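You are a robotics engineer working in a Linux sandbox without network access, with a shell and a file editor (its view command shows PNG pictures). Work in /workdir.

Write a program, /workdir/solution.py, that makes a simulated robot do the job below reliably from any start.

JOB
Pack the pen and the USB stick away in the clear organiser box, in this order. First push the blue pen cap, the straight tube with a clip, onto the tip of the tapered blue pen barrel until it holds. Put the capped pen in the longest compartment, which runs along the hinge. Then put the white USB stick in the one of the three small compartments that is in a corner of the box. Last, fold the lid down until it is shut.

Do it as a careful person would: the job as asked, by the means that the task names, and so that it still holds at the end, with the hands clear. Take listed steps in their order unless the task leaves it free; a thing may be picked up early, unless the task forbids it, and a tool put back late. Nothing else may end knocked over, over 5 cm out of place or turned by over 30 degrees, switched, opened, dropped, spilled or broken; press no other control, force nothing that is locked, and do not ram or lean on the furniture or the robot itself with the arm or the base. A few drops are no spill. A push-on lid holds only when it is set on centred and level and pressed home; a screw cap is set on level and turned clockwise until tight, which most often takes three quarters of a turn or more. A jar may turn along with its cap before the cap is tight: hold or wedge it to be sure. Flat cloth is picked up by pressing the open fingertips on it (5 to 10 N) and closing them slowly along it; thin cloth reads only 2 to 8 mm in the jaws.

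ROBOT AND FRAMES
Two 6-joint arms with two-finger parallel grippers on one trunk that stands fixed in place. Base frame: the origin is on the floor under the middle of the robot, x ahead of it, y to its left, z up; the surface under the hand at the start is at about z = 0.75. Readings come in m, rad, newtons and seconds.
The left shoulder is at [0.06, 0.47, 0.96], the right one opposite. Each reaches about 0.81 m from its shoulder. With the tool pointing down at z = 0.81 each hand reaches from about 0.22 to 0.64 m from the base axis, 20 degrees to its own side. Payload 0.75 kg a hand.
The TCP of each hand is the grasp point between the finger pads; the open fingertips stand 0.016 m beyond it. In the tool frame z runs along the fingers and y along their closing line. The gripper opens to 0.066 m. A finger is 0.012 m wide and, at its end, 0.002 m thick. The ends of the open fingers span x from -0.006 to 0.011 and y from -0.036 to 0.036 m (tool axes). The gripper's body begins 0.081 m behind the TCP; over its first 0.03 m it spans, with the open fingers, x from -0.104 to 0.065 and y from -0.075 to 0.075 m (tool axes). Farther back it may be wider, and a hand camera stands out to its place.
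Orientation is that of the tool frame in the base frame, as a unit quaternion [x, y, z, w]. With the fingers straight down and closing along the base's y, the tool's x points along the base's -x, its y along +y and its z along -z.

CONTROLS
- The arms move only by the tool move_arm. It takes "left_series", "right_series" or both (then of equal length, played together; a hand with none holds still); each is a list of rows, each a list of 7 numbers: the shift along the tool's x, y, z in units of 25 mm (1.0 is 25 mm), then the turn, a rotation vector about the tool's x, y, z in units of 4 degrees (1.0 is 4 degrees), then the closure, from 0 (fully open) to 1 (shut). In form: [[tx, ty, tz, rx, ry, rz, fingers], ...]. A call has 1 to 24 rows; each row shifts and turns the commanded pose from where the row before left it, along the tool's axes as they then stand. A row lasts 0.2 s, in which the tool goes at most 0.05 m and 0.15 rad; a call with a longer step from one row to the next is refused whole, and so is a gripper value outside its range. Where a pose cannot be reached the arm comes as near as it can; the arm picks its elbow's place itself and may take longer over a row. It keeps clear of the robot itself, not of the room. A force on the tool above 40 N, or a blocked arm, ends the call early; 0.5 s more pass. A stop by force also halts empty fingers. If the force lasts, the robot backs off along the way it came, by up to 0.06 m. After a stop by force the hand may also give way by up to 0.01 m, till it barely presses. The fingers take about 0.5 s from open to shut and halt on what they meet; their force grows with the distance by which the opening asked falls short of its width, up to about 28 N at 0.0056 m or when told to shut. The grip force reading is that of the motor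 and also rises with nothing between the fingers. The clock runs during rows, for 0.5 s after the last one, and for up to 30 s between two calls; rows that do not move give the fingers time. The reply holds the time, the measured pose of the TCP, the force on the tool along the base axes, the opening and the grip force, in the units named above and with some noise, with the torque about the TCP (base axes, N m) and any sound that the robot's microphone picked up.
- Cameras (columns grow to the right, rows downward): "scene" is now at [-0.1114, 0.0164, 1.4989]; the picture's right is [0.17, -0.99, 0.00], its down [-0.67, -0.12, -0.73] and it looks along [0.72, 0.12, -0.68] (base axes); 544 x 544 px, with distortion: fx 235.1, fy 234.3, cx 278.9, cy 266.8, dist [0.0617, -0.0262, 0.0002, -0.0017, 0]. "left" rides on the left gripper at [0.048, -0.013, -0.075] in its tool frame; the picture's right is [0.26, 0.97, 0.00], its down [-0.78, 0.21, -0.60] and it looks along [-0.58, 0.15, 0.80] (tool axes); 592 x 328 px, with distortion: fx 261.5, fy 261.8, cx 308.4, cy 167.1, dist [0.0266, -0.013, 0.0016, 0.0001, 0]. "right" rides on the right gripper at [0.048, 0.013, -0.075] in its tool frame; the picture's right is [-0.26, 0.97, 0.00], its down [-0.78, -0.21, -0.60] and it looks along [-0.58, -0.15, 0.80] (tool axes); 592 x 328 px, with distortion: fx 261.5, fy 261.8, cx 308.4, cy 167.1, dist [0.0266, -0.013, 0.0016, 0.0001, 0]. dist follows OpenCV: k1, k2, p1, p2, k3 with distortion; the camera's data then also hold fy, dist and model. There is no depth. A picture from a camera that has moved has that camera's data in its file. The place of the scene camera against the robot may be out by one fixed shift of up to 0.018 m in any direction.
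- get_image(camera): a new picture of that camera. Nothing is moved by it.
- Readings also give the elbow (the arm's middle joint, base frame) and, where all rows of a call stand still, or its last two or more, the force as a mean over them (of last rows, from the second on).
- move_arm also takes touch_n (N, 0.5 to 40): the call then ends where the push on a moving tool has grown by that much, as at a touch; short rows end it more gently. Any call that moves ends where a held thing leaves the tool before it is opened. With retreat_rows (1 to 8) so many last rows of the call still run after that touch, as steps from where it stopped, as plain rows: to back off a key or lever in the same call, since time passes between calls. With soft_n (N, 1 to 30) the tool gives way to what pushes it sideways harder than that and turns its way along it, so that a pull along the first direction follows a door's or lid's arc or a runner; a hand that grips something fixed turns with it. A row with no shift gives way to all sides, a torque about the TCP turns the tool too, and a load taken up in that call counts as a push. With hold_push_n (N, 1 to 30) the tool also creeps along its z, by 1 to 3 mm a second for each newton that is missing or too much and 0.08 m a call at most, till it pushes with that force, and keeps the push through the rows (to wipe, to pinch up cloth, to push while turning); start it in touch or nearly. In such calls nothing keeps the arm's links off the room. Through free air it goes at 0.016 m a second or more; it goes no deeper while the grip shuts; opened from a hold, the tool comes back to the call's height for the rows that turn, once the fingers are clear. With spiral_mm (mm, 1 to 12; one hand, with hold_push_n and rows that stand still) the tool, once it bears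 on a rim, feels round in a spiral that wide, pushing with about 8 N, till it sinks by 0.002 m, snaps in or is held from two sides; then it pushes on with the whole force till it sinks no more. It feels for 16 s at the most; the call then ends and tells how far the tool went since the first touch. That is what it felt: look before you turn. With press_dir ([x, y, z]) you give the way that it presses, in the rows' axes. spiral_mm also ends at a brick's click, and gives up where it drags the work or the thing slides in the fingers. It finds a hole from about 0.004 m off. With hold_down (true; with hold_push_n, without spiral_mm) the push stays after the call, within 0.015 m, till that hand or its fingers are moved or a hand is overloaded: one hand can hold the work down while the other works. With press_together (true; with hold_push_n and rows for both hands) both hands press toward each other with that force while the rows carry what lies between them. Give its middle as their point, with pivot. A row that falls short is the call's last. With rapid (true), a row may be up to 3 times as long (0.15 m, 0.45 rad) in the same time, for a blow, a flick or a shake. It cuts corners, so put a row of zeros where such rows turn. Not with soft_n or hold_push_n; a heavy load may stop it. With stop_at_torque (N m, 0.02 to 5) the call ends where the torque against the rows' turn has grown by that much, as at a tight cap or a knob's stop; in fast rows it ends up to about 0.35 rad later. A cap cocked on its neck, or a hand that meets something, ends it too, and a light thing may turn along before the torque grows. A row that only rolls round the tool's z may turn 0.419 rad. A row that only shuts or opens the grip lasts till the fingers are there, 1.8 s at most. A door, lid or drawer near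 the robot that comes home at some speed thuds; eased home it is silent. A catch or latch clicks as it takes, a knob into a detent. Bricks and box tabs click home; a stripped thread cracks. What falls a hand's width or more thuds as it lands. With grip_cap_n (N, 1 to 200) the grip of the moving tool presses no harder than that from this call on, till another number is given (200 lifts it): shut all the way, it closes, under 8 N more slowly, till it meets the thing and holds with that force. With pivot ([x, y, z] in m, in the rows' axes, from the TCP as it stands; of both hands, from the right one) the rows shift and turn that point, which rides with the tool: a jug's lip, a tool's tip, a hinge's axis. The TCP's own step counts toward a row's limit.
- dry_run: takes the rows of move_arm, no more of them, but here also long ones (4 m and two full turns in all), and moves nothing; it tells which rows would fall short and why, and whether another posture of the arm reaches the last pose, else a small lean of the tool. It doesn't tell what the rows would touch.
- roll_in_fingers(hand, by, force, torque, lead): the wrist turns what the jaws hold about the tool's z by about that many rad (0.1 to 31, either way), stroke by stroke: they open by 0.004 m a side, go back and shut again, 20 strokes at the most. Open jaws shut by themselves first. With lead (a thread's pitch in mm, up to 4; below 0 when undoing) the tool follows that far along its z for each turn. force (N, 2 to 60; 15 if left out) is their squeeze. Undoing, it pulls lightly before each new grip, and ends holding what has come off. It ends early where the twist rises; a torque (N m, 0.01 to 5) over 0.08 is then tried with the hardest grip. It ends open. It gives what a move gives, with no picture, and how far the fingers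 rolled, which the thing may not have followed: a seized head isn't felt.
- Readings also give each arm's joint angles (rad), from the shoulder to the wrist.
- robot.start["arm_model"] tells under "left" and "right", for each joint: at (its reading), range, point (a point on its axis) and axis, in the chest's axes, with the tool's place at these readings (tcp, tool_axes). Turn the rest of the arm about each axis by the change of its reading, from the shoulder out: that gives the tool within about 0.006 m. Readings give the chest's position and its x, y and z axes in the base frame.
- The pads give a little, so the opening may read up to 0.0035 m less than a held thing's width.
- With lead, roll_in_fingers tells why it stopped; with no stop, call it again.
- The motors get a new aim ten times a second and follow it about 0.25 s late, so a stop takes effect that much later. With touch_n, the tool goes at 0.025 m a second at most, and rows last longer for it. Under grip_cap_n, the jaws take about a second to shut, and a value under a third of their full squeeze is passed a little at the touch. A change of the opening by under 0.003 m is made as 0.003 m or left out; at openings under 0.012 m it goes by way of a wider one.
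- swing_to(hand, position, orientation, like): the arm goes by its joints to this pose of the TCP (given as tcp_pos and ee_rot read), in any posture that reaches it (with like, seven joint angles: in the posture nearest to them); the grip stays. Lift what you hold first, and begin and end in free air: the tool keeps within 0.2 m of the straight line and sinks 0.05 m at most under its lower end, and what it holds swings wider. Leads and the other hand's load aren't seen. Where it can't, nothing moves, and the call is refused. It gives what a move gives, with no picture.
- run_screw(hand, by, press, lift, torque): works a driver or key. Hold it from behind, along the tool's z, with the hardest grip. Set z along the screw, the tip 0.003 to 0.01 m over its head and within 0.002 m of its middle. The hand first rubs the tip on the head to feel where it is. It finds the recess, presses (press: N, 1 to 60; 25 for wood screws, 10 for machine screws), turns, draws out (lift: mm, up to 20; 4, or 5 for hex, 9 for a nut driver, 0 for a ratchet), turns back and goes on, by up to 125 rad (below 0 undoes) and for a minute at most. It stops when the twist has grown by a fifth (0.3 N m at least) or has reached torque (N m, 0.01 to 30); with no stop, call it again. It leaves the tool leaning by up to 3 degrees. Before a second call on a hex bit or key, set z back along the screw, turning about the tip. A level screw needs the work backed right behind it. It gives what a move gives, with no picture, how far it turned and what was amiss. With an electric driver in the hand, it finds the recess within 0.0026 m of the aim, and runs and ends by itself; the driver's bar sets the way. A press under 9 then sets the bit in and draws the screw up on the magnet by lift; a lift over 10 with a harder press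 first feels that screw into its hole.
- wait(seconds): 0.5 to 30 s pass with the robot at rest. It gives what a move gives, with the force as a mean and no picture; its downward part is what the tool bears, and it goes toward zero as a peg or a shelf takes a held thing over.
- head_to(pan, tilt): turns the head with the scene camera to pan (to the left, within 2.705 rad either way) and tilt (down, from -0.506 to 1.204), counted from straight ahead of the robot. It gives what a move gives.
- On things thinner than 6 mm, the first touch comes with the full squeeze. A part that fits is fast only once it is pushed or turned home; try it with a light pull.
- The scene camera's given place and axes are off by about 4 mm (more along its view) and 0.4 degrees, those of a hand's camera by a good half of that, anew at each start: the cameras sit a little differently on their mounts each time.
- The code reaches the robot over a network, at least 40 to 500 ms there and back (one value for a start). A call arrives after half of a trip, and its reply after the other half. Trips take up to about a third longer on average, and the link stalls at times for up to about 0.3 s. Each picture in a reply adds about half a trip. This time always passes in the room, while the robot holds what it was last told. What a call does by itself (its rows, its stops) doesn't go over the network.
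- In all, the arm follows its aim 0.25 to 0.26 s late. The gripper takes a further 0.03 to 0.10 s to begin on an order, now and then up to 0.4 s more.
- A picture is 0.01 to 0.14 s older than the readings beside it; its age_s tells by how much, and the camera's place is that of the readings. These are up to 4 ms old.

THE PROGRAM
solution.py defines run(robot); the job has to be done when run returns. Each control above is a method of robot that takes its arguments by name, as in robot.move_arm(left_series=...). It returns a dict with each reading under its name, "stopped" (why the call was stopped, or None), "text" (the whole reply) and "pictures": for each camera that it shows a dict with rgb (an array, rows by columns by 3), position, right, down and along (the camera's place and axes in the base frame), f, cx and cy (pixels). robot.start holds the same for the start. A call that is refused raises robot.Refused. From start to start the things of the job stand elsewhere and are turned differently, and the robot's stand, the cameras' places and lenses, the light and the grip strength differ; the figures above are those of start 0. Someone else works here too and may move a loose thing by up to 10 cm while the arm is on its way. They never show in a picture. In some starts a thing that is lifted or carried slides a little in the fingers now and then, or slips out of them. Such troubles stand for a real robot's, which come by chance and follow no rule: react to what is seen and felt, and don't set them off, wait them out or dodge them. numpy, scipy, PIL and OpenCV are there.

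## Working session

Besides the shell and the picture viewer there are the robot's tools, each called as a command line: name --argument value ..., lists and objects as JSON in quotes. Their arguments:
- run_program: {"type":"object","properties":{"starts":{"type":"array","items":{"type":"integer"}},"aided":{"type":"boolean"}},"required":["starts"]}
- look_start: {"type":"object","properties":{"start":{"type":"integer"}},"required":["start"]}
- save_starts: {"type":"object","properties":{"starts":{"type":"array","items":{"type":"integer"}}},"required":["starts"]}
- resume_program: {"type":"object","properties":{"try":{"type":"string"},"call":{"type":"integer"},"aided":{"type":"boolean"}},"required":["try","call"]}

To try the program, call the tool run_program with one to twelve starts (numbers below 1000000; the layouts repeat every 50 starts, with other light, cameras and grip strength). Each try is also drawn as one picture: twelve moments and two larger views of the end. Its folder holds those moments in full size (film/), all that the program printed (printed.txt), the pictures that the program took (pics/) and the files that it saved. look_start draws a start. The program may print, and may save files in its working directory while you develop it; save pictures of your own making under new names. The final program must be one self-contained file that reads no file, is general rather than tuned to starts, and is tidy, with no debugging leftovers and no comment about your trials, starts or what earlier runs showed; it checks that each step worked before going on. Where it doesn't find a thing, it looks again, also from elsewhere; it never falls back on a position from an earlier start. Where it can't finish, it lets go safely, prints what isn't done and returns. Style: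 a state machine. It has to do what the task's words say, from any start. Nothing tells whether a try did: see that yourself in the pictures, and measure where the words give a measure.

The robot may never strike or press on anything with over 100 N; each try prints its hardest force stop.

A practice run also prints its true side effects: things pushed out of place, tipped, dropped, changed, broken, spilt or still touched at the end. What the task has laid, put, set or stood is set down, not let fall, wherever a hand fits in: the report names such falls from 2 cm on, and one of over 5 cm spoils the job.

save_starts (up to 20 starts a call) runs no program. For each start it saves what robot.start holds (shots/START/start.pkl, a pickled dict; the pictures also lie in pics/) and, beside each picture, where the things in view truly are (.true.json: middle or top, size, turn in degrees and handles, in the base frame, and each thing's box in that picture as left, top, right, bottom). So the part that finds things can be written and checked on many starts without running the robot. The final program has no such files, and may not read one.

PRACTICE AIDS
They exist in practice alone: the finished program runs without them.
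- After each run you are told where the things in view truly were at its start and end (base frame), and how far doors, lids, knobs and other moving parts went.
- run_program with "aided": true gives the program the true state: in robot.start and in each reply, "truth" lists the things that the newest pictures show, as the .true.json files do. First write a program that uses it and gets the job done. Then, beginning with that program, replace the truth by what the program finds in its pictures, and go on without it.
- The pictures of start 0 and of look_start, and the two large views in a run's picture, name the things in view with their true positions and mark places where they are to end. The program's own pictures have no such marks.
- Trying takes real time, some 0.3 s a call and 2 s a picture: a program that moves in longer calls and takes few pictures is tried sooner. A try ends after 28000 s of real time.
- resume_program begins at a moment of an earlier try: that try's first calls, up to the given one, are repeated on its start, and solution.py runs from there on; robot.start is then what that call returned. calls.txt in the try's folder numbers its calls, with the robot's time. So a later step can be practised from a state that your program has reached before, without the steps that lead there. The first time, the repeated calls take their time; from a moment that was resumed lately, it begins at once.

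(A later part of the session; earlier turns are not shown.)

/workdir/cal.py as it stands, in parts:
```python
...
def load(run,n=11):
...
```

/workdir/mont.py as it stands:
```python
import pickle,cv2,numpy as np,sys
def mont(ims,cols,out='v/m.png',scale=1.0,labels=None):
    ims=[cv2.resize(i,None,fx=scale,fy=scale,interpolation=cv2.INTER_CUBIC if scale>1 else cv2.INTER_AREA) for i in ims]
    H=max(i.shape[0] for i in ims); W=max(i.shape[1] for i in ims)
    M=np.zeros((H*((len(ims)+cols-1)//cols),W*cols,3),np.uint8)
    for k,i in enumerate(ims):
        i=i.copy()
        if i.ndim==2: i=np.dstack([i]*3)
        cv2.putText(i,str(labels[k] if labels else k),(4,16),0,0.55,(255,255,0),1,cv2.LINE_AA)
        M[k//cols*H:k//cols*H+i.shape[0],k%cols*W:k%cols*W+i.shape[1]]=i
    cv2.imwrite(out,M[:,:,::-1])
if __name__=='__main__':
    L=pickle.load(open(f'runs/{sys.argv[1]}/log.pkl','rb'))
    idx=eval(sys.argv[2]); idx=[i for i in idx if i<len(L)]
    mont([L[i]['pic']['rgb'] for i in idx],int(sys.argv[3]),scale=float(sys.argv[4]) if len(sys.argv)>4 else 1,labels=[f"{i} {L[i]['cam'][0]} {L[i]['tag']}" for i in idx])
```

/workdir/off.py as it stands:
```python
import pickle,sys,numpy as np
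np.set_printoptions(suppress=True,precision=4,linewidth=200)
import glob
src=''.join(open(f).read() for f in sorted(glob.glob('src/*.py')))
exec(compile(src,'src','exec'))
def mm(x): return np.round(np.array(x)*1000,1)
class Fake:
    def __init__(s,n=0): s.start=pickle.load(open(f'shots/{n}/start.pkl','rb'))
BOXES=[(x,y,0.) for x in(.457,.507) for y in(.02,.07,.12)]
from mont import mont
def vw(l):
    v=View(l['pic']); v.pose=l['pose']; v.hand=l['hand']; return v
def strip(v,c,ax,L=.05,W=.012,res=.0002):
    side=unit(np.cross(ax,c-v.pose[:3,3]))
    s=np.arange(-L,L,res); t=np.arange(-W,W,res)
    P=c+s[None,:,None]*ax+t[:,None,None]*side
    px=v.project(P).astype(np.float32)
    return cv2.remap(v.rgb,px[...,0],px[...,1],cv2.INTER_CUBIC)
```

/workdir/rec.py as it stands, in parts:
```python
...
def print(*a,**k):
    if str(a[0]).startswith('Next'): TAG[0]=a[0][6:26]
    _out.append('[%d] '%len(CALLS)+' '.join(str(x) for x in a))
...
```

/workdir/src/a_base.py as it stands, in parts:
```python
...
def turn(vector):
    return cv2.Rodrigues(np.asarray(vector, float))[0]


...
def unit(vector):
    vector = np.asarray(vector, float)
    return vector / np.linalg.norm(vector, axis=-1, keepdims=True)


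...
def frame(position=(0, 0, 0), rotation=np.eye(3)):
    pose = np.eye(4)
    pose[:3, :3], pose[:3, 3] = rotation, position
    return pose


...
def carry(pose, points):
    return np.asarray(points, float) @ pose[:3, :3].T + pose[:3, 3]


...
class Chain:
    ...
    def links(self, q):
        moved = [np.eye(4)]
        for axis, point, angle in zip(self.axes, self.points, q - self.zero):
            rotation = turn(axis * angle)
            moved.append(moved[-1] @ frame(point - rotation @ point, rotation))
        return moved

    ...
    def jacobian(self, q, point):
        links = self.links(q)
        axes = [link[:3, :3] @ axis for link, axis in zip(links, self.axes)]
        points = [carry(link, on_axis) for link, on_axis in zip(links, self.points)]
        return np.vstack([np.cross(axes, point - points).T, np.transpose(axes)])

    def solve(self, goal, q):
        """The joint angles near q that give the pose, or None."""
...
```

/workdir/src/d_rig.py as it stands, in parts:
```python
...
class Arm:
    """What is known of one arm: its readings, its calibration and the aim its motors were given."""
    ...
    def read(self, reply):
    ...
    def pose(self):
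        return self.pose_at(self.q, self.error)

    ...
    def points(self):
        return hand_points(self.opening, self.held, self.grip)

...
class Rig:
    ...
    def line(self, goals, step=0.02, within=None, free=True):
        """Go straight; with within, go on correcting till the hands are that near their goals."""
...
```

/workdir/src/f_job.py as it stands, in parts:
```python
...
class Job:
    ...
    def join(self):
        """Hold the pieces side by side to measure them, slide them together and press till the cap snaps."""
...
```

View /workdir/v/m.png

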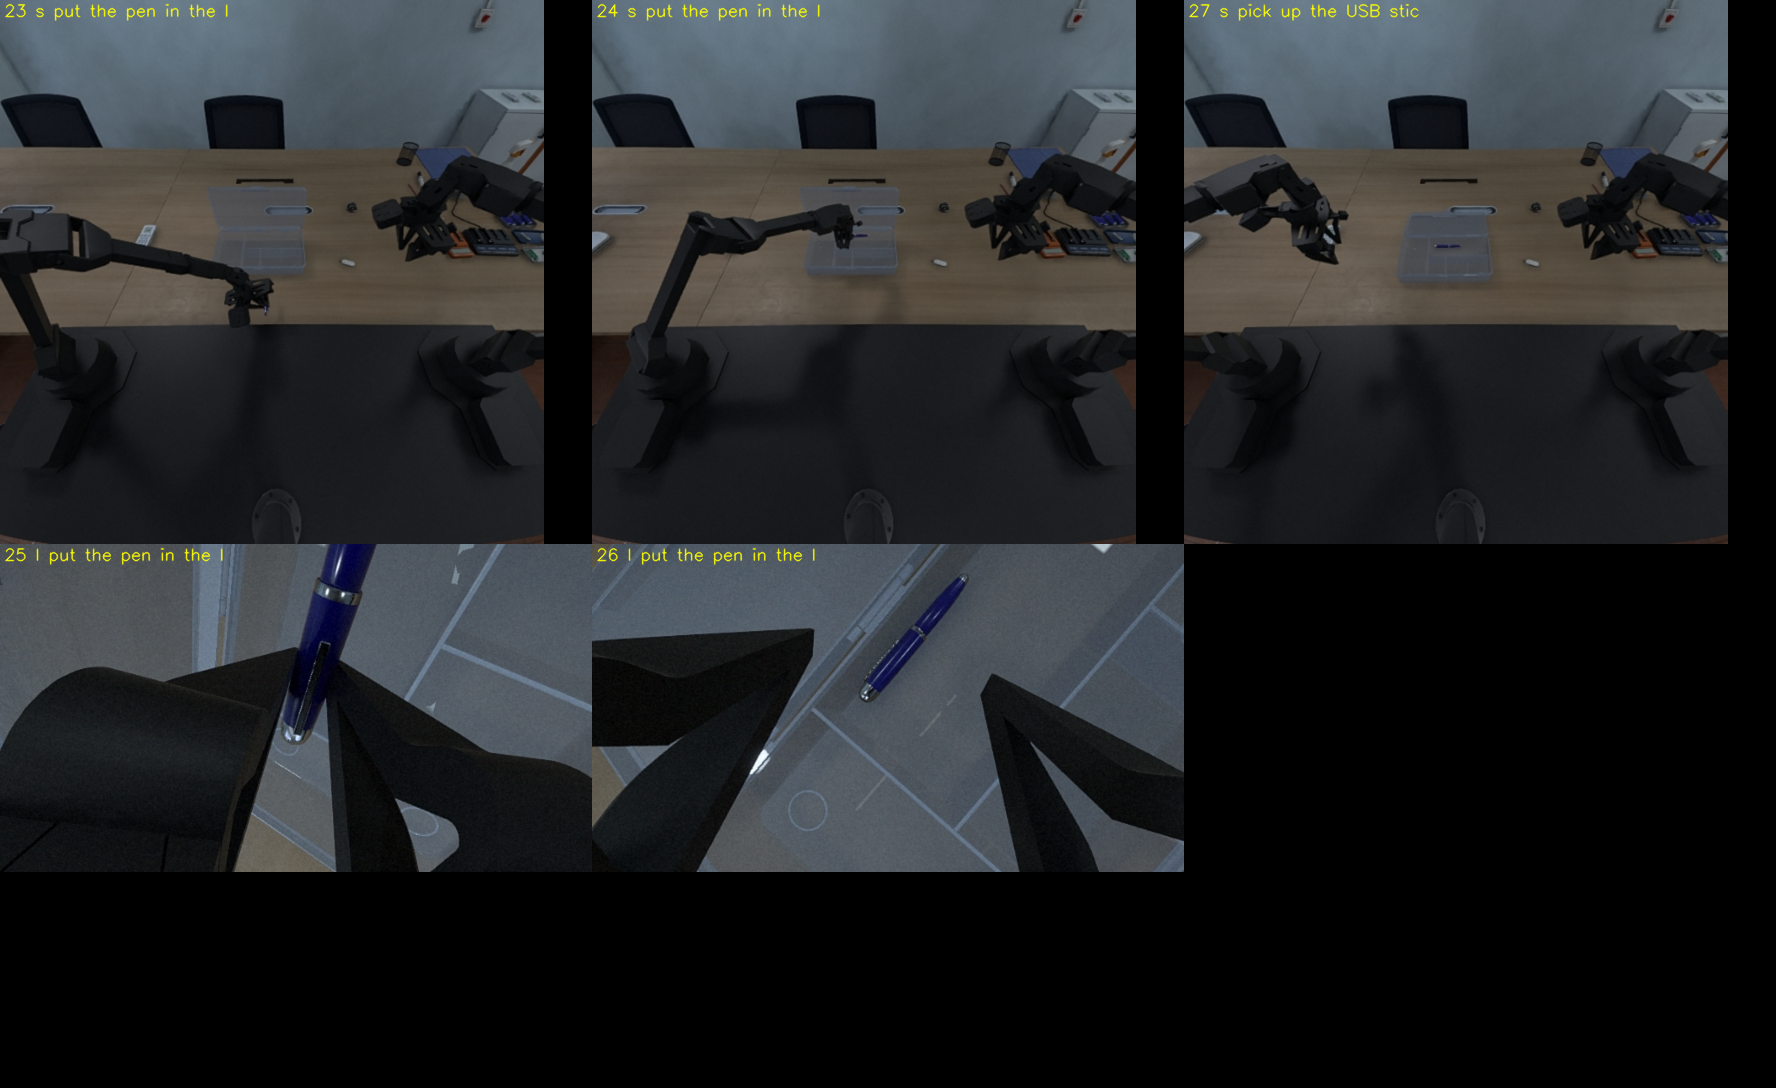

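```bash
cd /workdir; cat > solution.py <<'E'
import pickle,numpy as np
def run(robot):
    s,C=pickle.load(open('/workdir/runs/016_start16/calls.pkl','rb')); L=[]
    def look(tag):
        for c in('scene','left'):
            r=robot.get_image(camera=c); L.append(dict(tag=tag,cam=c,pic=r['pictures'][c],call=0,truth=r['truth']))
            if c=='scene': print(tag,[(o['name'][-6:],o['centre'],o.get('now')) for o in r['truth'] if o['name'] in('organiser box','organiser lid','pen cap')])
    look('100')
    for i in range(100,106):
        rows=C[i][1]['left_series']
        for k in range(0,len(rows),4):
            r=robot.move_arm(left_series=rows[k:k+4]); print(r['left_tcp_pos'],end=' '); look(f'{i+1}.{k}')
    pickle.dump(L,open('log.pkl','wb'))
E
sed -n 98,104p runs/016_start16/calls.txt | cut -c1-150
```

```text
98 135.1 s move_arm
99 135.8 s move_arm
100 139.0 s move_arm
101 139.8 s move_arm
102 140.7 s move_arm
103 141.9 s move_arm
104 144.7 s move_arm
```

resume_program --try "016_start16" --call 100 --aided true

```text
start 16: the program ran to its end; ended at 152 s after 29 calls; force stops 0; side effects: none; picture: runs/017_start16/film.png
truly, at the start (base frame, m): pen barrel middle [0.34, 0.0, 0.756], turned -90.0 degrees; organiser's long back compartment top [0.554, 0.018, 0.752], turned -90.0 degrees; wide USB stick middle [0.47, -0.269, 0.755], turned 66.0 degrees; organiser's right small compartment top [0.461, -0.056, 0.752], turned -90.0 degrees; organiser lid middle [0.614, 0.07, 0.904], turned to 86.0 degrees (shut 0.0, open 191.0); organiser latch middle [0.593, 0.07, 1.01], turned to 26.0 degrees (shut 0.0, open 80.0); pen cap middle [0.309, 0.15, 0.758], turned -90.0 degrees; organiser box middle [0.507, 0.07, 0.777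], turned -90.0 degrees
truly, at the end (base frame, m): pen barrel middle [0.569, 0.046, 0.759], turned -1.0 degrees; organiser's long back compartment top [0.55, 0.019, 0.752], turned -90.0 degrees; wide USB stick middle [0.47, -0.269, 0.755], turned 66.0 degrees; organiser's right small compartment top [0.457, -0.056, 0.752], turned -90.0 degrees; organiser lid middle [0.703, 0.071, 0.772], turned to 191.8 degrees (shut 0.0, open 191.0); organiser box middle [0.503, 0.07, 0.777], turned -90.0 degrees; pen cap middle [0.57, 0.089, 0.76], turned 179.0 degrees; cable port cover middle [0.799, -0.05, 0.744], turned -90.0 degrees
truly, parts that move: organiser lid turns from 0 (shut) to 191 (open) degrees: 86 at the start, 86 to 192.1 on the way, 191.8 at the end; organiser latch turns from 0 (shut) to 80 (open) degrees: 26 at the start, 26 to 26 on the way, 26 at the end
100 [('er lid', [0.614, 0.07, 0.904], 86.0), ('en cap', [0.573, 0.084, 0.771], None), ('er box', [0.507, 0.07, 0.777], None)]
[0.5707, 0.0839, 0.7796] 101.0 [('er lid', [0.614, 0.07, 0.904], 86.0), ('en cap', [0.574, 0.082, 0.772], None), ('er box', [0.507, 0.07, 0.777], None)]
[0.5669, 0.0892, 0.7712] 102.0 [('er lid', [0.614, 0.07, 0.904], 86.0), ('en cap', [0.57, 0.088, 0.763], None), ('er box', [0.507, 0.07, 0.777], None)]
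[0.5674, 0.0893, 0.7737] 103.0 [('er lid', [0.612, 0.07, 0.904], 87.1), ('en cap', [0.571, 0.088, 0.76], None), ('er box', [0.503, 0.07, 0.777], None)]
[0.5521, 0.0924, 0.7898] 104.0 [('er lid', [0.697, 0.071, 0.846], 148.9), ('en cap', [0.569, 0.089, 0.76], None), ('er box', [0.502, 0.071, 0.777], None)]
[0.539, 0.0904, 0.8169] 104.4 [('er lid', [0.703, 0.071, 0.772], 191.8), ('er box', [0.503, 0.071, 0.777], None), ('en cap', [0.57, 0.089, 0.76], None)]
[0.5298, 0.0904, 0.8382] 104.8 [('er lid', [0.703, 0.071, 0.772], 191.8), ('er box', [0.503, 0.071, 0.777], None), ('en cap', [0.57, 0.089, 0.76], None)]
[0.5279, 0.0906, 0.8386] 105.0 [('er lid', [0.703, 0.071, 0.772], 191.8), ('er box', [0.503, 0.071, 0.777], None), ('en cap', [0.57, 0.089, 0.76], None)]
[0.5181, 0.0851, 0.8304] 106.0 [('er lid', [0.703, 0.071, 0.772], 191.8), ('er box', [0.503, 0.07, 0.777], None), ('en cap', [0.57, 0.089, 0.76], None)]
[0.5287, 0.0948, 0.8557] 106.4 [('er lid', [0.703, 0.071, 0.772], 191.8), ('er box', [0.503, 0.07, 0.777], None), ('en cap', [0.57, 0.089, 0.76], None)]
```

```bash
cd /workdir; cat > fr.py <<'E'
from off import *
def series(run):
    start,C=pickle.load(open(f'runs/{run}/calls.pkl','rb'))
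    arms={n:Arm(n,start) for n in('left','right')}; aim={n:None for n in arms}; out=[]
    for i,(n,k,r) in enumerate(C):
        if 'left_tcp_pos' not in r: continue
        for name,a in arms.items():
            q0=a.q.copy(); a.read(r); path=None
            if n=='swing_to' and k['hand']==name:
                aim[name]=a.chain.solve(frame(k['position'],Rotation.from_quat(k['orientation']).as_matrix()),a.q); path=[aim[name]]
            elif n=='move_arm' and name+'_series' in k and aim[name] is not None:
                path=[aim[name]]; P=a.chain.pose(aim[name])
                for row in k[name+'_series']:
                    P=P@frame(np.array(row[:3])*.025,turn(np.radians(np.array(row[3:6])*4))); path.append(a.chain.solve(P,path[-1]))
                aim[name]=path[-1]
            if r.get('stopped'): aim[name]=None
            if path is not None and aim[name] is not None: out.append(dict(run=run,call=i+1,arm=name,q0=q0,q=a.q.copy(),path=np.array(path),force=a.force,t=r['t']))
    return out
if __name__=='__main__':
    import os
    D=sum([series(r) for r in sorted(os.listdir('runs')) if r[:3] in sys.argv[1:]],[])
    pickle.dump(D,open('fr.pkl','wb')); print(len(D))
    for d in D:
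        if d['run']=='016_start16' and d['arm']=='left' and 90<d['call']<107: print(d['call'],len(d['path'])-1,'daim',mm(d['path'][-1]-d['path'][0]),'dq',mm(d['q']-d['q0']),'lead',mm(d['path'][-1]-d['q']))
E
python3 fr.py 015 016
```

```text
2175
94 24 daim [-175.   151.9 -433.6 -539.1  365.2 2701.6] dq [-175.7  139.9 -429.6 -547.8  367.7 2704.8] lead [  0.3  -8.2 -10.5  -8.2  -0.4  14.4]
95 23 daim [-111.3  292.6 -455.9 -486.2  163.6 2440.3] dq [-109.   287.6 -441.3 -492.6  154.6 2459.9] lead [ -2.   -3.2 -25.1  -1.8   8.6  -5.3]
98 1 daim [  2.  -18.   -6.2   3.3   3.2 -10. ] dq [-0.3  1.7 -5.3  2.1  1.6 -9.6] lead [  0.2 -22.9 -26.   -0.5  10.3  -5.7]
99 1 daim [ -0.  -17.9   0.   -3.8   1.7   1.3] dq [-0.3 -1.3 -2.6 -3.   6.1 -0.8] lead [  0.5 -39.5 -23.4  -1.3   5.9  -3.6]
100 13 daim [ -47.4  256.1 -189.    13.   -52.5  -34.8] dq [ -42.   219.9 -187.6    3.7  -43.   -26.3] lead [ -4.9  -3.3 -24.8   8.   -3.7 -12.1]
101 1 daim [ -0.  -18.1   0.    0.   -0.    0. ] dq [-2.5  1.  -3.  10.3 -6.1 -7. ] lead [ -2.5 -22.5 -21.8  -2.3   2.4  -5.1]
102 1 daim [  1.8 -18.1  35.1  -7.1   1.3   1. ] dq [ 0.5  0.5 20.5 -2.6  2.  -8.1] lead [ -1.2 -41.1  -7.2  -6.8   1.6   4. ]
103 2 daim [0. 0. 0. 0. 0. 0.] dq [-0.7 -4.9  4.2 -5.9  0.1  8.1] lead [ -0.5 -36.2 -11.4  -1.    1.5  -4.1]
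104 11 daim [  47.4 -220.3  189.6   -5.5   46.9   34.8] dq [  45.1 -204.2  178.8   -7.3   42.9   35.6] lead [  1.9 -52.2  -0.5   0.9   5.4  -5. ]
105 2 daim [0. 0. 0. 0. 0. 0.] dq [ 0.  -3.8  4.6  0.8  1.1 -1.8] lead [  1.9 -48.4  -5.2   0.2   4.3  -3.1]
106 8 daim [-144.5 -194.1  390.9  662.1 -568.5  -95.1] dq [-143.6 -195.   385.7  661.3 -555.1 -103.8] lead [  0.9 -47.6  -0.    0.9  -9.1   5.6]
```

```bash
cd /workdir; cat > fr2.py <<'E'
from off import *
import matplotlib; matplotlib.use('Agg'); import matplotlib.pyplot as plt
D=pickle.load(open('fr.pkl','rb')); st=Fake(0).start; arms={n:Arm(n,st) for n in('left','right')}
def levers(d,q=None):
    c=arms[d['arm']].chain; q=d['q'] if q is None else q; L=c.links(q); P=c.pose(q)
    elbow=carry(L[2],c.points[2]); wrist=carry(P,(0,0,-.2)); hand=carry(P,(0,0,-.1))
    J=lambda p,n: np.r_[c.jacobian(q,p)[2,:n],np.zeros(6-n)]
    return np.array([J(elbow,2),J(wrist,3),J(hand,6)])
if __name__=='__main__':
  fig,ax=plt.subplots(2,3,figsize=(18,10))
  for j in range(6):
    for d in D:
        d.setdefault('lv',levers(d))
    S=[d for d in D if len(d['path'])>4 and abs(d['q'][j]-d['q0'][j])>.03 and abs(d['path'][-1][j]-d['path'][-2][j])>.002]
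    x=np.array([(np.array([.6,.5,1])@d['lv'])[j] for d in S]); y=np.array([d['path'][-1][j]-d['q'][j] for d in S])*1000; s=np.array([d['path'][-1][j]-d['path'][-2][j] for d in S])
    ax.flat[j].scatter(x+(j==0)*np.random.rand(len(x)),y,c=np.clip(s,-.04,.04),cmap='coolwarm',s=9); ax.flat[j].set_title(f'joint {j}'); ax.flat[j].grid()
  plt.tight_layout(); plt.savefig('v/m.png',dpi=80)
E
python3 fr2.py
```

```text
Traceback (most recent call last):
  File "/workdir/fr2.py", line 2, in <module>
    import matplotlib; matplotlib.use('Agg'); import matplotlib.pyplot as plt
    ^^^^^^^^^^^^^^^^^
ModuleNotFoundError: No module named 'matplotlib'
```

View /workdir/v/m.png

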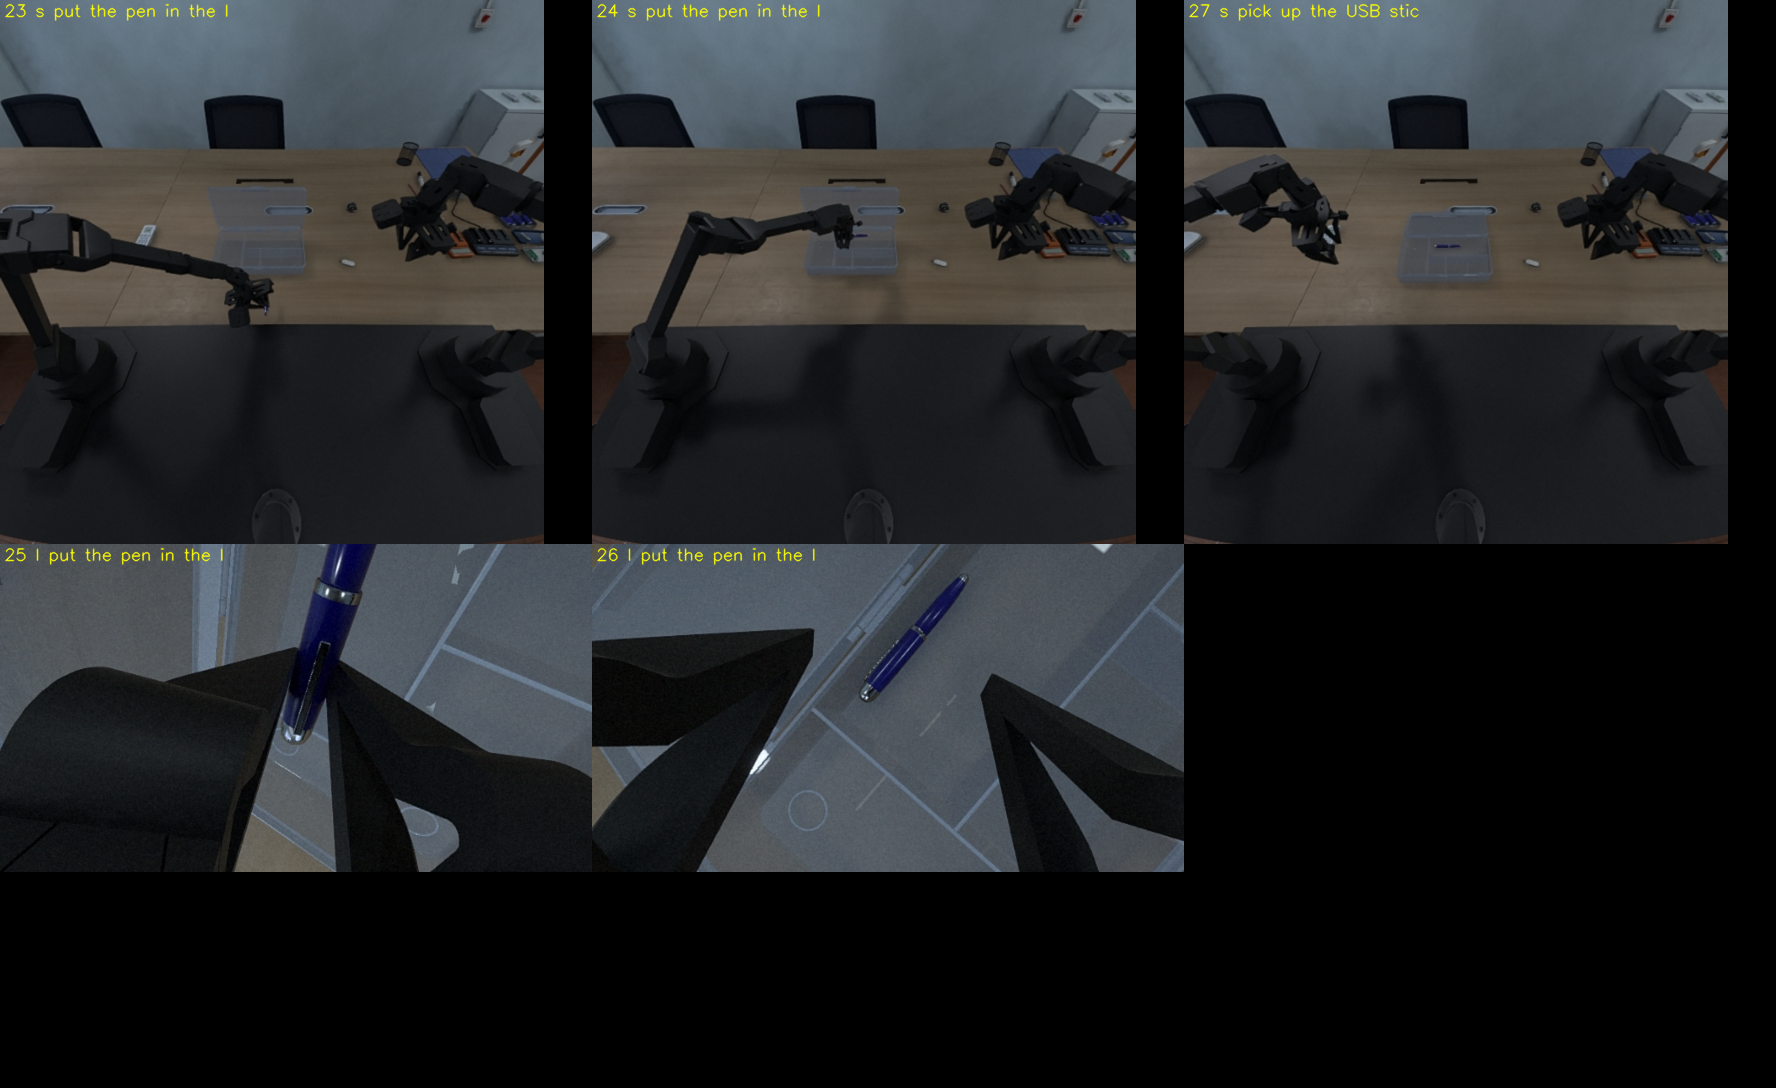

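```bash
cd /workdir; cat > plot.py <<'E'
import cv2,numpy as np
def scatter(x,y,col,title,W=480,H=340,step=10,line=False):
    im=np.full((H,W,3),255,np.uint8); x0,x1,y0,y1=min(x),max(x)+1e-9,np.percentile(y,.2)-1,np.percentile(y,99.8)+1
    X=lambda v:int(40+(v-x0)/(x1-x0)*(W-50)); Y=lambda v:int(H-20-(v-y0)/(y1-y0)*(H-40))
    for g in np.arange(np.ceil(y0/step)*step,y1,step): cv2.line(im,(35,Y(g)),(W,Y(g)),(210,210,210)); cv2.putText(im,'%g'%g,(2,Y(g)+4),0,.4,(0,0,0))
    for g in np.linspace(x0,x1,5): cv2.putText(im,'%.2f'%g,(X(g)-18,H-4),0,.4,(0,0,0))
    for a,b,c in zip(x,y,col): cv2.circle(im,(X(a),Y(b)),2,c,-1)
    cv2.putText(im,title,(200,14),0,.5,(0,0,0)); return im
E
python3 - <<'E'
s=open('fr2.py').read()
s=s.replace("import matplotlib; matplotlib.use('Agg'); import matplotlib.pyplot as plt","from plot import scatter").replace("fig,ax=plt.subplots(2,3,figsize=(18,10))","ims=[]")
a=s.index("    ax.flat[j].scatter")
s=s[:a]+"    ims.append(scatter(x+(j==0)*np.random.rand(len(x)),y,[((255,150,0) if v<.012 else (220,0,0)) if v>0 else ((0,200,200) if v>-.012 else (0,0,220)) for v in s],f'joint {j}'))\n  mont(ims,3,labels=['']*6)\n"
open('fr2.py','w').write(s)
E
python3 fr2.py
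```

```text
(no output)
```

View /workdir/v/m.png

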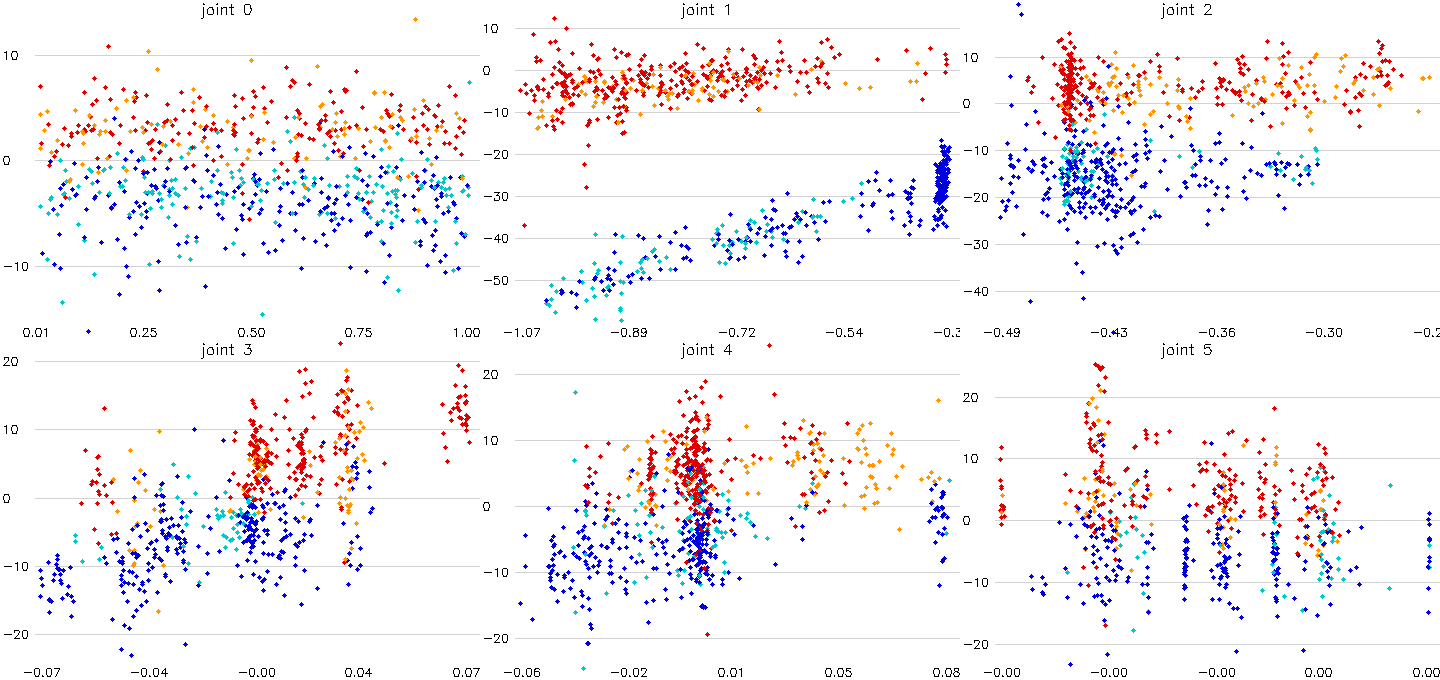

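```bash
cd /workdir; cat > fr3.py <<'E'
from fr2 import *
import collections
Z=[d for d in D if len(d['path'])>1 and np.abs(d['path']-d['path'][0]).max()<1e-5]
print('no aim change',len(Z),mm(np.std([d['q']-d['q0'] for d in Z],0)))
# idle wander
W=[];last={}
for d in D:
    k=(d['run'],d['arm'])
    if k in last and d['call']-last[k]['call']>3: W.append(d['q0']-last[k]['q'])
    last[k]=d
print('idle',len(W),mm(np.std(W,0)))
for run in ('016_start16','016_start9'):
    start,C=pickle.load(open(f'runs/{run}/calls.pkl','rb')); a=Arm('left',start); prev=None
    for i,(n,k,r) in enumerate(C[42:66],43):
        if 'left_tcp_pos' in r:
            a.read(r); print(i,'L' if 'left_series' in k else ' ',r['t'],mm(a.q-prev) if prev is not None else '') ; prev=a.q.copy()
    break
for d in D: d['lv']=levers(d)
for j in range(6):
    S=[d for d in D if len(d['path'])>3 and abs(d['q'][j]-d['q0'][j])>.02 and abs(d['path'][-1][j]-d['path'][-2][j])>.001]
    y=np.array([d['path'][-1][j]-d['q'][j] for d in S])*1000; v=np.array([d['path'][-1][j]-d['path'][-2][j] for d in S]); s=np.sign(v)
    g=np.array([(np.array([.6,.5,1])@d['lv'])[j] for d in S])
    X=np.c_[np.ones(len(S)),s,g,s*abs(g),v]; keep=np.ones(len(S),bool)
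    for _ in range(3):
        b=np.linalg.lstsq(X[keep],y[keep],rcond=1e-6)[0]; r=y-X@b; keep=abs(r)<3*r[keep].std()
    grp=collections.defaultdict(list)
    for k,d in enumerate(S):
        if keep[k]: grp[d['run'],d['arm'],s[k]].append(r[k])
    print(j,len(S),b.round(1),'res',r[keep].std().round(1),'within run/arm/dir',np.sqrt(np.mean([np.var(x,ddof=1) for x in grp.values() if len(x)>3])).round(1))
E
python3 fr3.py
```

```text
no aim change 226 [1.7 1.8 3.2 3.7 3.8 4.3]
idle 133 [2.4 4.7 7.  4.5 4.2 4. ]
44 L 62.4 
46   66.5 [-2.3 -3.2  5.9 -2.3 -4.2 -0.3]
48   72.0 [-1.8 -2.   2.4  2.8 -1.7 -4.1]
49   72.8 [0. 0. 0. 0. 0. 0.]
51   74.1 [-0.  -0.7  0.4  0.   0.3 -0. ]
52   75.1 [-0. -0. -0. -0.  0. -0.]
53   76.2 [0. 0. 0. 0. 0. 0.]
54   77.0 [-0.  -0.3 -0.1  0.   0.4 -0. ]
55   78.0 [-0.3  0.2 -0.3  0.   0.1 -0.3]
56   79.0 [ 1.  -1.1  1.  -2.4 -1.5  3. ]
57   80.0 [0. 0. 0. 0. 0. 0.]
58   80.8 [ 0.  -0.3 -0.1  0.   0.4 -0. ]
59   81.9 [ 0.  0. -0. -0. -0.  0.]
60   83.1 [-0.1 -0.3  1.1  2.7 -2.1 -2.3]
62   87.7 [ 0.  -0.4 -0.6  0.   1.   0. ]
63 L 90.5 [ 335.   300.3 -465.3  580.5 -169.4 -172.2]
64 L 91.2 [  2.6  10.8 -20.9   6.6 -10.3   0. ]
65   92.8 [ 0.9  0.3 -1.   0.7 -2.  -2.2]
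0 751 [-0.3  2.6  0.   0.  38. ] res 2.6 within run/arm/dir 2.4
1 921 [-1.2  6.8 28.1 15.7 46.5] res 3.6 within run/arm/dir 3.1
2 878 [-2.2  9.3  9.6 -5.2 61. ] res 4.6 within run/arm/dir 4.2
3 716 [ 0.1  2.6 81.1 -2.1 61.3] res 4.2 within run/arm/dir 4.1
4 952 [ 0.2  3.8 36.5  0.5 47.2] res 4.4 within run/arm/dir 4.2
5 653 [    -0.3      3.  -28136.4  31758.4     28.8] res 5.5 within run/arm/dir 5.2
```

```bash
cd /workdir; cat > fr4.py <<'E'
from fr2 import *
import collections
for d in D: d['lv']=levers(d)
ims=[]
for j in range(6):
    S=[d for d in D if len(d['path'])>2 and abs(d['q'][j]-d['q0'][j])>.012 and abs(d['path'][-1][j]-d['path'][-2][j])>.001 and np.sign(d['q'][j]-d['q0'][j])==np.sign(d['path'][-1][j]-d['path'][-2][j])]
    y=np.array([d['path'][-1][j]-d['q'][j] for d in S])*1000; v=np.array([d['path'][-1][j]-d['path'][-2][j] for d in S]); s=np.sign(v)
    g=np.array([d['lv'][2][j] for d in S])*(j not in(0,5))
    X=np.c_[np.ones(len(S)),s,g,s*abs(g),v]; keep=np.ones(len(S),bool)
    for _ in range(3):
        b=np.linalg.lstsq(X[keep],y[keep],rcond=1e-6)[0]; r=y-X@b; keep=abs(r)<3.5*r[keep].std()
    print(j,len(S),b.round(1),r[keep].std().round(2))
    # autocorrelation
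    out=[]
    for lo,hi in((0,1.5),(1.5,3),(3,6),(6,15),(15,200)):
        for same in(1,-1):
            P=[(r[a],r[c]) for a in range(len(S)) for c in range(a+1,min(a+8,len(S))) if keep[a] and keep[c] and S[a]['run']==S[c]['run'] and S[a]['arm']==S[c]['arm'] and lo<S[c]['t']-S[a]['t']<=hi and s[a]*s[c]==same]
            out.append(f"{np.corrcoef(np.array(P).T)[0,1]:5.2f}({len(P)})" if len(P)>10 else '  -  ')
    print('   same/opp',' | '.join(a+' '+b for a,b in zip(out[::2],out[1::2])))
    if j in(1,2):
        col=[(220,0,0) if a>0 else (0,0,220) for a in s]
        for name,x in(('q1',[d['q'][1] for d in S]),('q2',[d['q'][2] for d in S]),('t',[min(d['t'],300) for d in S])): ims.append(scatter(x,r,col,f'j{j} vs {name}'))
mont(ims,3,labels=['']*6)
E
python3 fr4.py
```

```text
0 834 [-0.2  2.8  0.   0.  33.1] 2.74
   same/opp  0.41(14)  0.28(15) |  0.41(102)  0.14(92) |  0.34(157)  0.17(302) |  0.19(453)  0.17(417) |  0.26(660)  0.18(818)
1 992 [ 2.7  4.6 57.2 32.4 36.7] 3.83
   same/opp  0.59(88)   -   |  0.43(123)  0.34(97) |  0.37(217)  0.24(379) |  0.27(572)  0.28(797) |  0.28(856)  0.18(843)
2 966 [ -3.2  10.3   9.8 -10.9  59.1] 4.94
   same/opp  0.55(24)  0.41(50) |  0.39(118)  0.19(126) |  0.30(260)  0.16(307) |  0.19(499)  0.22(721) |  0.21(746)  0.27(877)
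3 741 [ 0.2  2.4 78.3  1.  64. ] 4.41
   same/opp  0.24(34)  0.57(14) |  0.41(92)  0.30(97) |  0.07(147)  0.04(270) |  0.18(316)  0.22(386) |  0.13(717)  0.07(730)
4 1006 [ 0.   3.9 39.3 -3.  48.8] 4.66
   same/opp  0.48(81)   -   |  0.10(170)  0.17(75) |  0.13(363)  0.22(315) |  0.15(547)  0.12(882) |  0.17(853)  0.18(710)
5 721 [-0.2  3.7  0.   0.  26.4] 5.8
   same/opp  0.44(27)  0.41(42) |  0.60(111)  0.19(85) |  0.30(137)  0.11(192) |  0.28(318)  0.20(366) |  0.22(685)  0.15(674)
```

View /workdir/v/m.png

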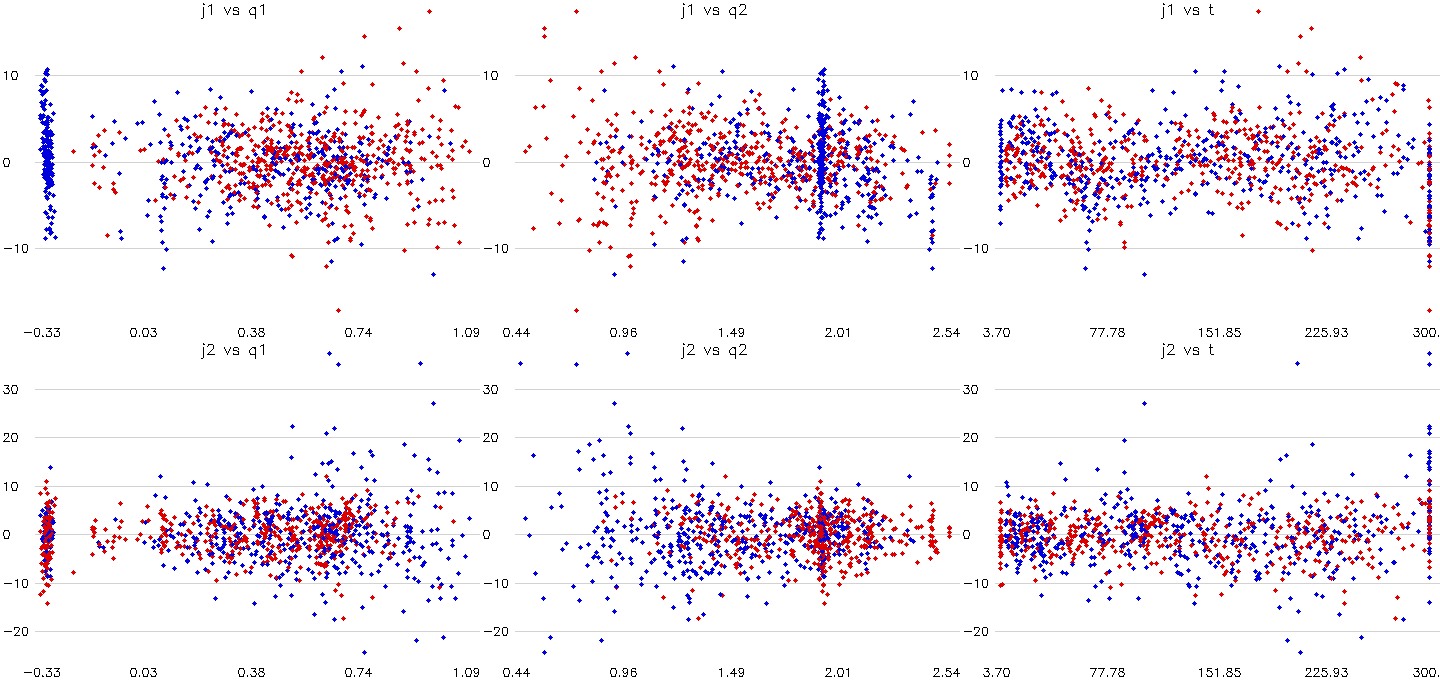

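```bash
cd /workdir; cat > fr5.py <<'E'
from fr2 import *
import collections
SAG=np.array([0,52,20,78,39,0])*1e-3; H=np.array([2.8,4.6,7,2.4,3.8,3.7])*1e-3; HG=np.array([0,32,0,0,0,0])*1e-3
R=collections.defaultdict(list)
for d in D:
    if len(d['path'])<3: continue
    v=d['path'][-1]-d['path'][-2]; dq=d['q']-d['q0']
    if not all(abs(v[j])>.001 and abs(dq[j])>.01 and v[j]*dq[j]>0 for j in(1,2)): continue
    g=levers(d)[2]; r=d['path'][-1]-d['q']-SAG*g-np.sign(v)*(H+HG*abs(g))*(abs(v)>5e-4)-.045*v
    c=arms[d['arm']].chain; P=c.pose(d['q']); e=-c.jacobian(d['q'],P[:3,3])@r
    w=unit(carry(P,(0,0,-.2))-c.points[1]); ew=-c.jacobian(d['q'],carry(P,(0,0,-.2)))[:3,:3]@r[:3]
    R[d['run'],d['arm']].append([d['t'],d['q'][2],*e[:3]*1000,*e[3:]*1000,ew@w*1000])
A=np.vstack(list(R.values())); print('std',A[:,2:].std(0),'mean',A[:,2:].mean(0))
for lo,hi in((.3,1),(1,1.4),(1.4,1.8),(1.8,2.6)):
    m=(A[:,1]>lo)&(A[:,1]<hi); print(lo,m.sum(),np.median(A[m,2:],0).round(1),(np.subtract(*np.percentile(A[m,2:],[84,16],axis=0))/2).round(1))
for k,v in list(R.items())[:24]:
    v=np.array(v); print(k[0][-7:],k[1][0],*[np.median(p[:,2:5],0).round(1) for p in np.array_split(v,3)])
E
python3 fr5.py
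```

```text
std [0.9578 0.9098 1.1106 3.5068 3.0712 3.1899 0.9619] mean [-0.1261 -0.1128  0.1151  0.7409 -0.3895 -0.869  -0.0276]
0.3 84 [-0.2 -0.4 -0.4 -0.4 -0.3 -1.1  0. ] [1.4 1.1 1.  3.7 2.8 3.2 1. ]
1 179 [-0.2 -0.1 -0.1  0.7  0.5 -0.8 -0.1] [0.8 1.  1.  3.7 2.2 3.  0.9]
1.4 186 [ 0.   0.   0.2  0.4 -0.8 -0.  -0.1] [0.8 0.9 1.1 3.2 2.7 3.3 0.8]
1.8 445 [-0.1 -0.1  0.3  0.8 -0.4 -0.9  0. ] [0.8 0.8 1.  3.2 3.4 2.9 0.9]
_start3 l [-0.1  0.8  0.5] [0.  0.3 0.2] [-0.4  0.7 -1.9]
_start3 r [-0.5 -0.9 -0.5] [ 0.3 -0.5 -0.7] [-0.8 -1.  -0.3]
_start4 l [-0.2  0.6  0. ] [ 0.2  0.5 -0.3] [-0.1  0.7 -0.1]
_start4 r [-0.1 -0.1 -1.1] [ 1.   0.6 -0.1] [-0.8 -1.  -0.7]
_start5 l [-0.5  0.3  0.3] [-0.3 -0.2 -0. ] [-0.1  0.2  0.5]
_start5 r [-0.6 -0.1  0.2] [-0.8 -0.3  0. ] [-1.3 -0.4  0.9]
start10 l [-0.2  0.1 -0.2] [-0.5  0.8 -0.1] [-1.4  0.7 -0.2]
start10 r [-0.6 -0.2  0.2] [ 0.2 -0.7  1. ] [ 0.1 -1.2  0.1]
start11 l [ 0.7 -0.2  0.1] [-0.2 -0.8 -0.4] [ 0.1 -0.3 -0.9]
start11 r [-0.  -0.1  1.1] [0.3 0.1 0.1] [-0.7  0.7  1. ]
start12 l [-0.  -0.2  0. ] [ 0.  -0.   0.1] [-0.8 -0.5  0.9]
start12 r [-0.4 -0.3 -0.5] [-0.7  0.2  0.6] [-0.9 -0.2 -0.9]
start13 l [-0.1  0.1  0.6] [0.2 0.2 0.2] [-0.2 -0.7 -0.7]
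start13 r [ 0.1 -0.4 -0.1] [-0.5 -1.   0.9] [-1.1 -1.6  0.4]
start14 l [-0.3 -0.  -0.1] [-0.2 -0.1 -0.1] [-0.4 -0.2  0.4]
start14 r [-0.5  0.   0.4] [ 0.  -0.2 -0.1] [-0.4  0.3  0.6]
start15 l [0.3 0.8 1.2] [-0.1 -0.4 -0.5] [ 0.5 -0.4  0.3]
start15 r [ 0.6 -0.5 -0.2] [ 0.6 -0.3 -0.2] [ 1.3 -1.5 -0.1]
start16 l [-0.5  0.2 -0.3] [-0.5  0.2 -0.2] [ 0.1 -0.6 -0.1]
start16 r [ 0.3 -0.5  0.1] [-0.2 -0.5 -0.7] [ 0.5 -0.2 -0.2]
start17 l [-0.  -0.   0.4] [-0.2  0.1  0.4] [0.2 0.7 1.1]
start17 r [0.5 0.1 0.1] [0.  0.3 0.2] [-0.1  0.1 -0.4]
_start6 l [ 0.2 -0.3  0.3] [ 0.5 -0.3  0. ] [ 1.  -1.   0.4]
_start6 r [-0.1  0.7 -0.2] [ 0.1 -0.2  0.8] [0.4 0.1 1.5]
```

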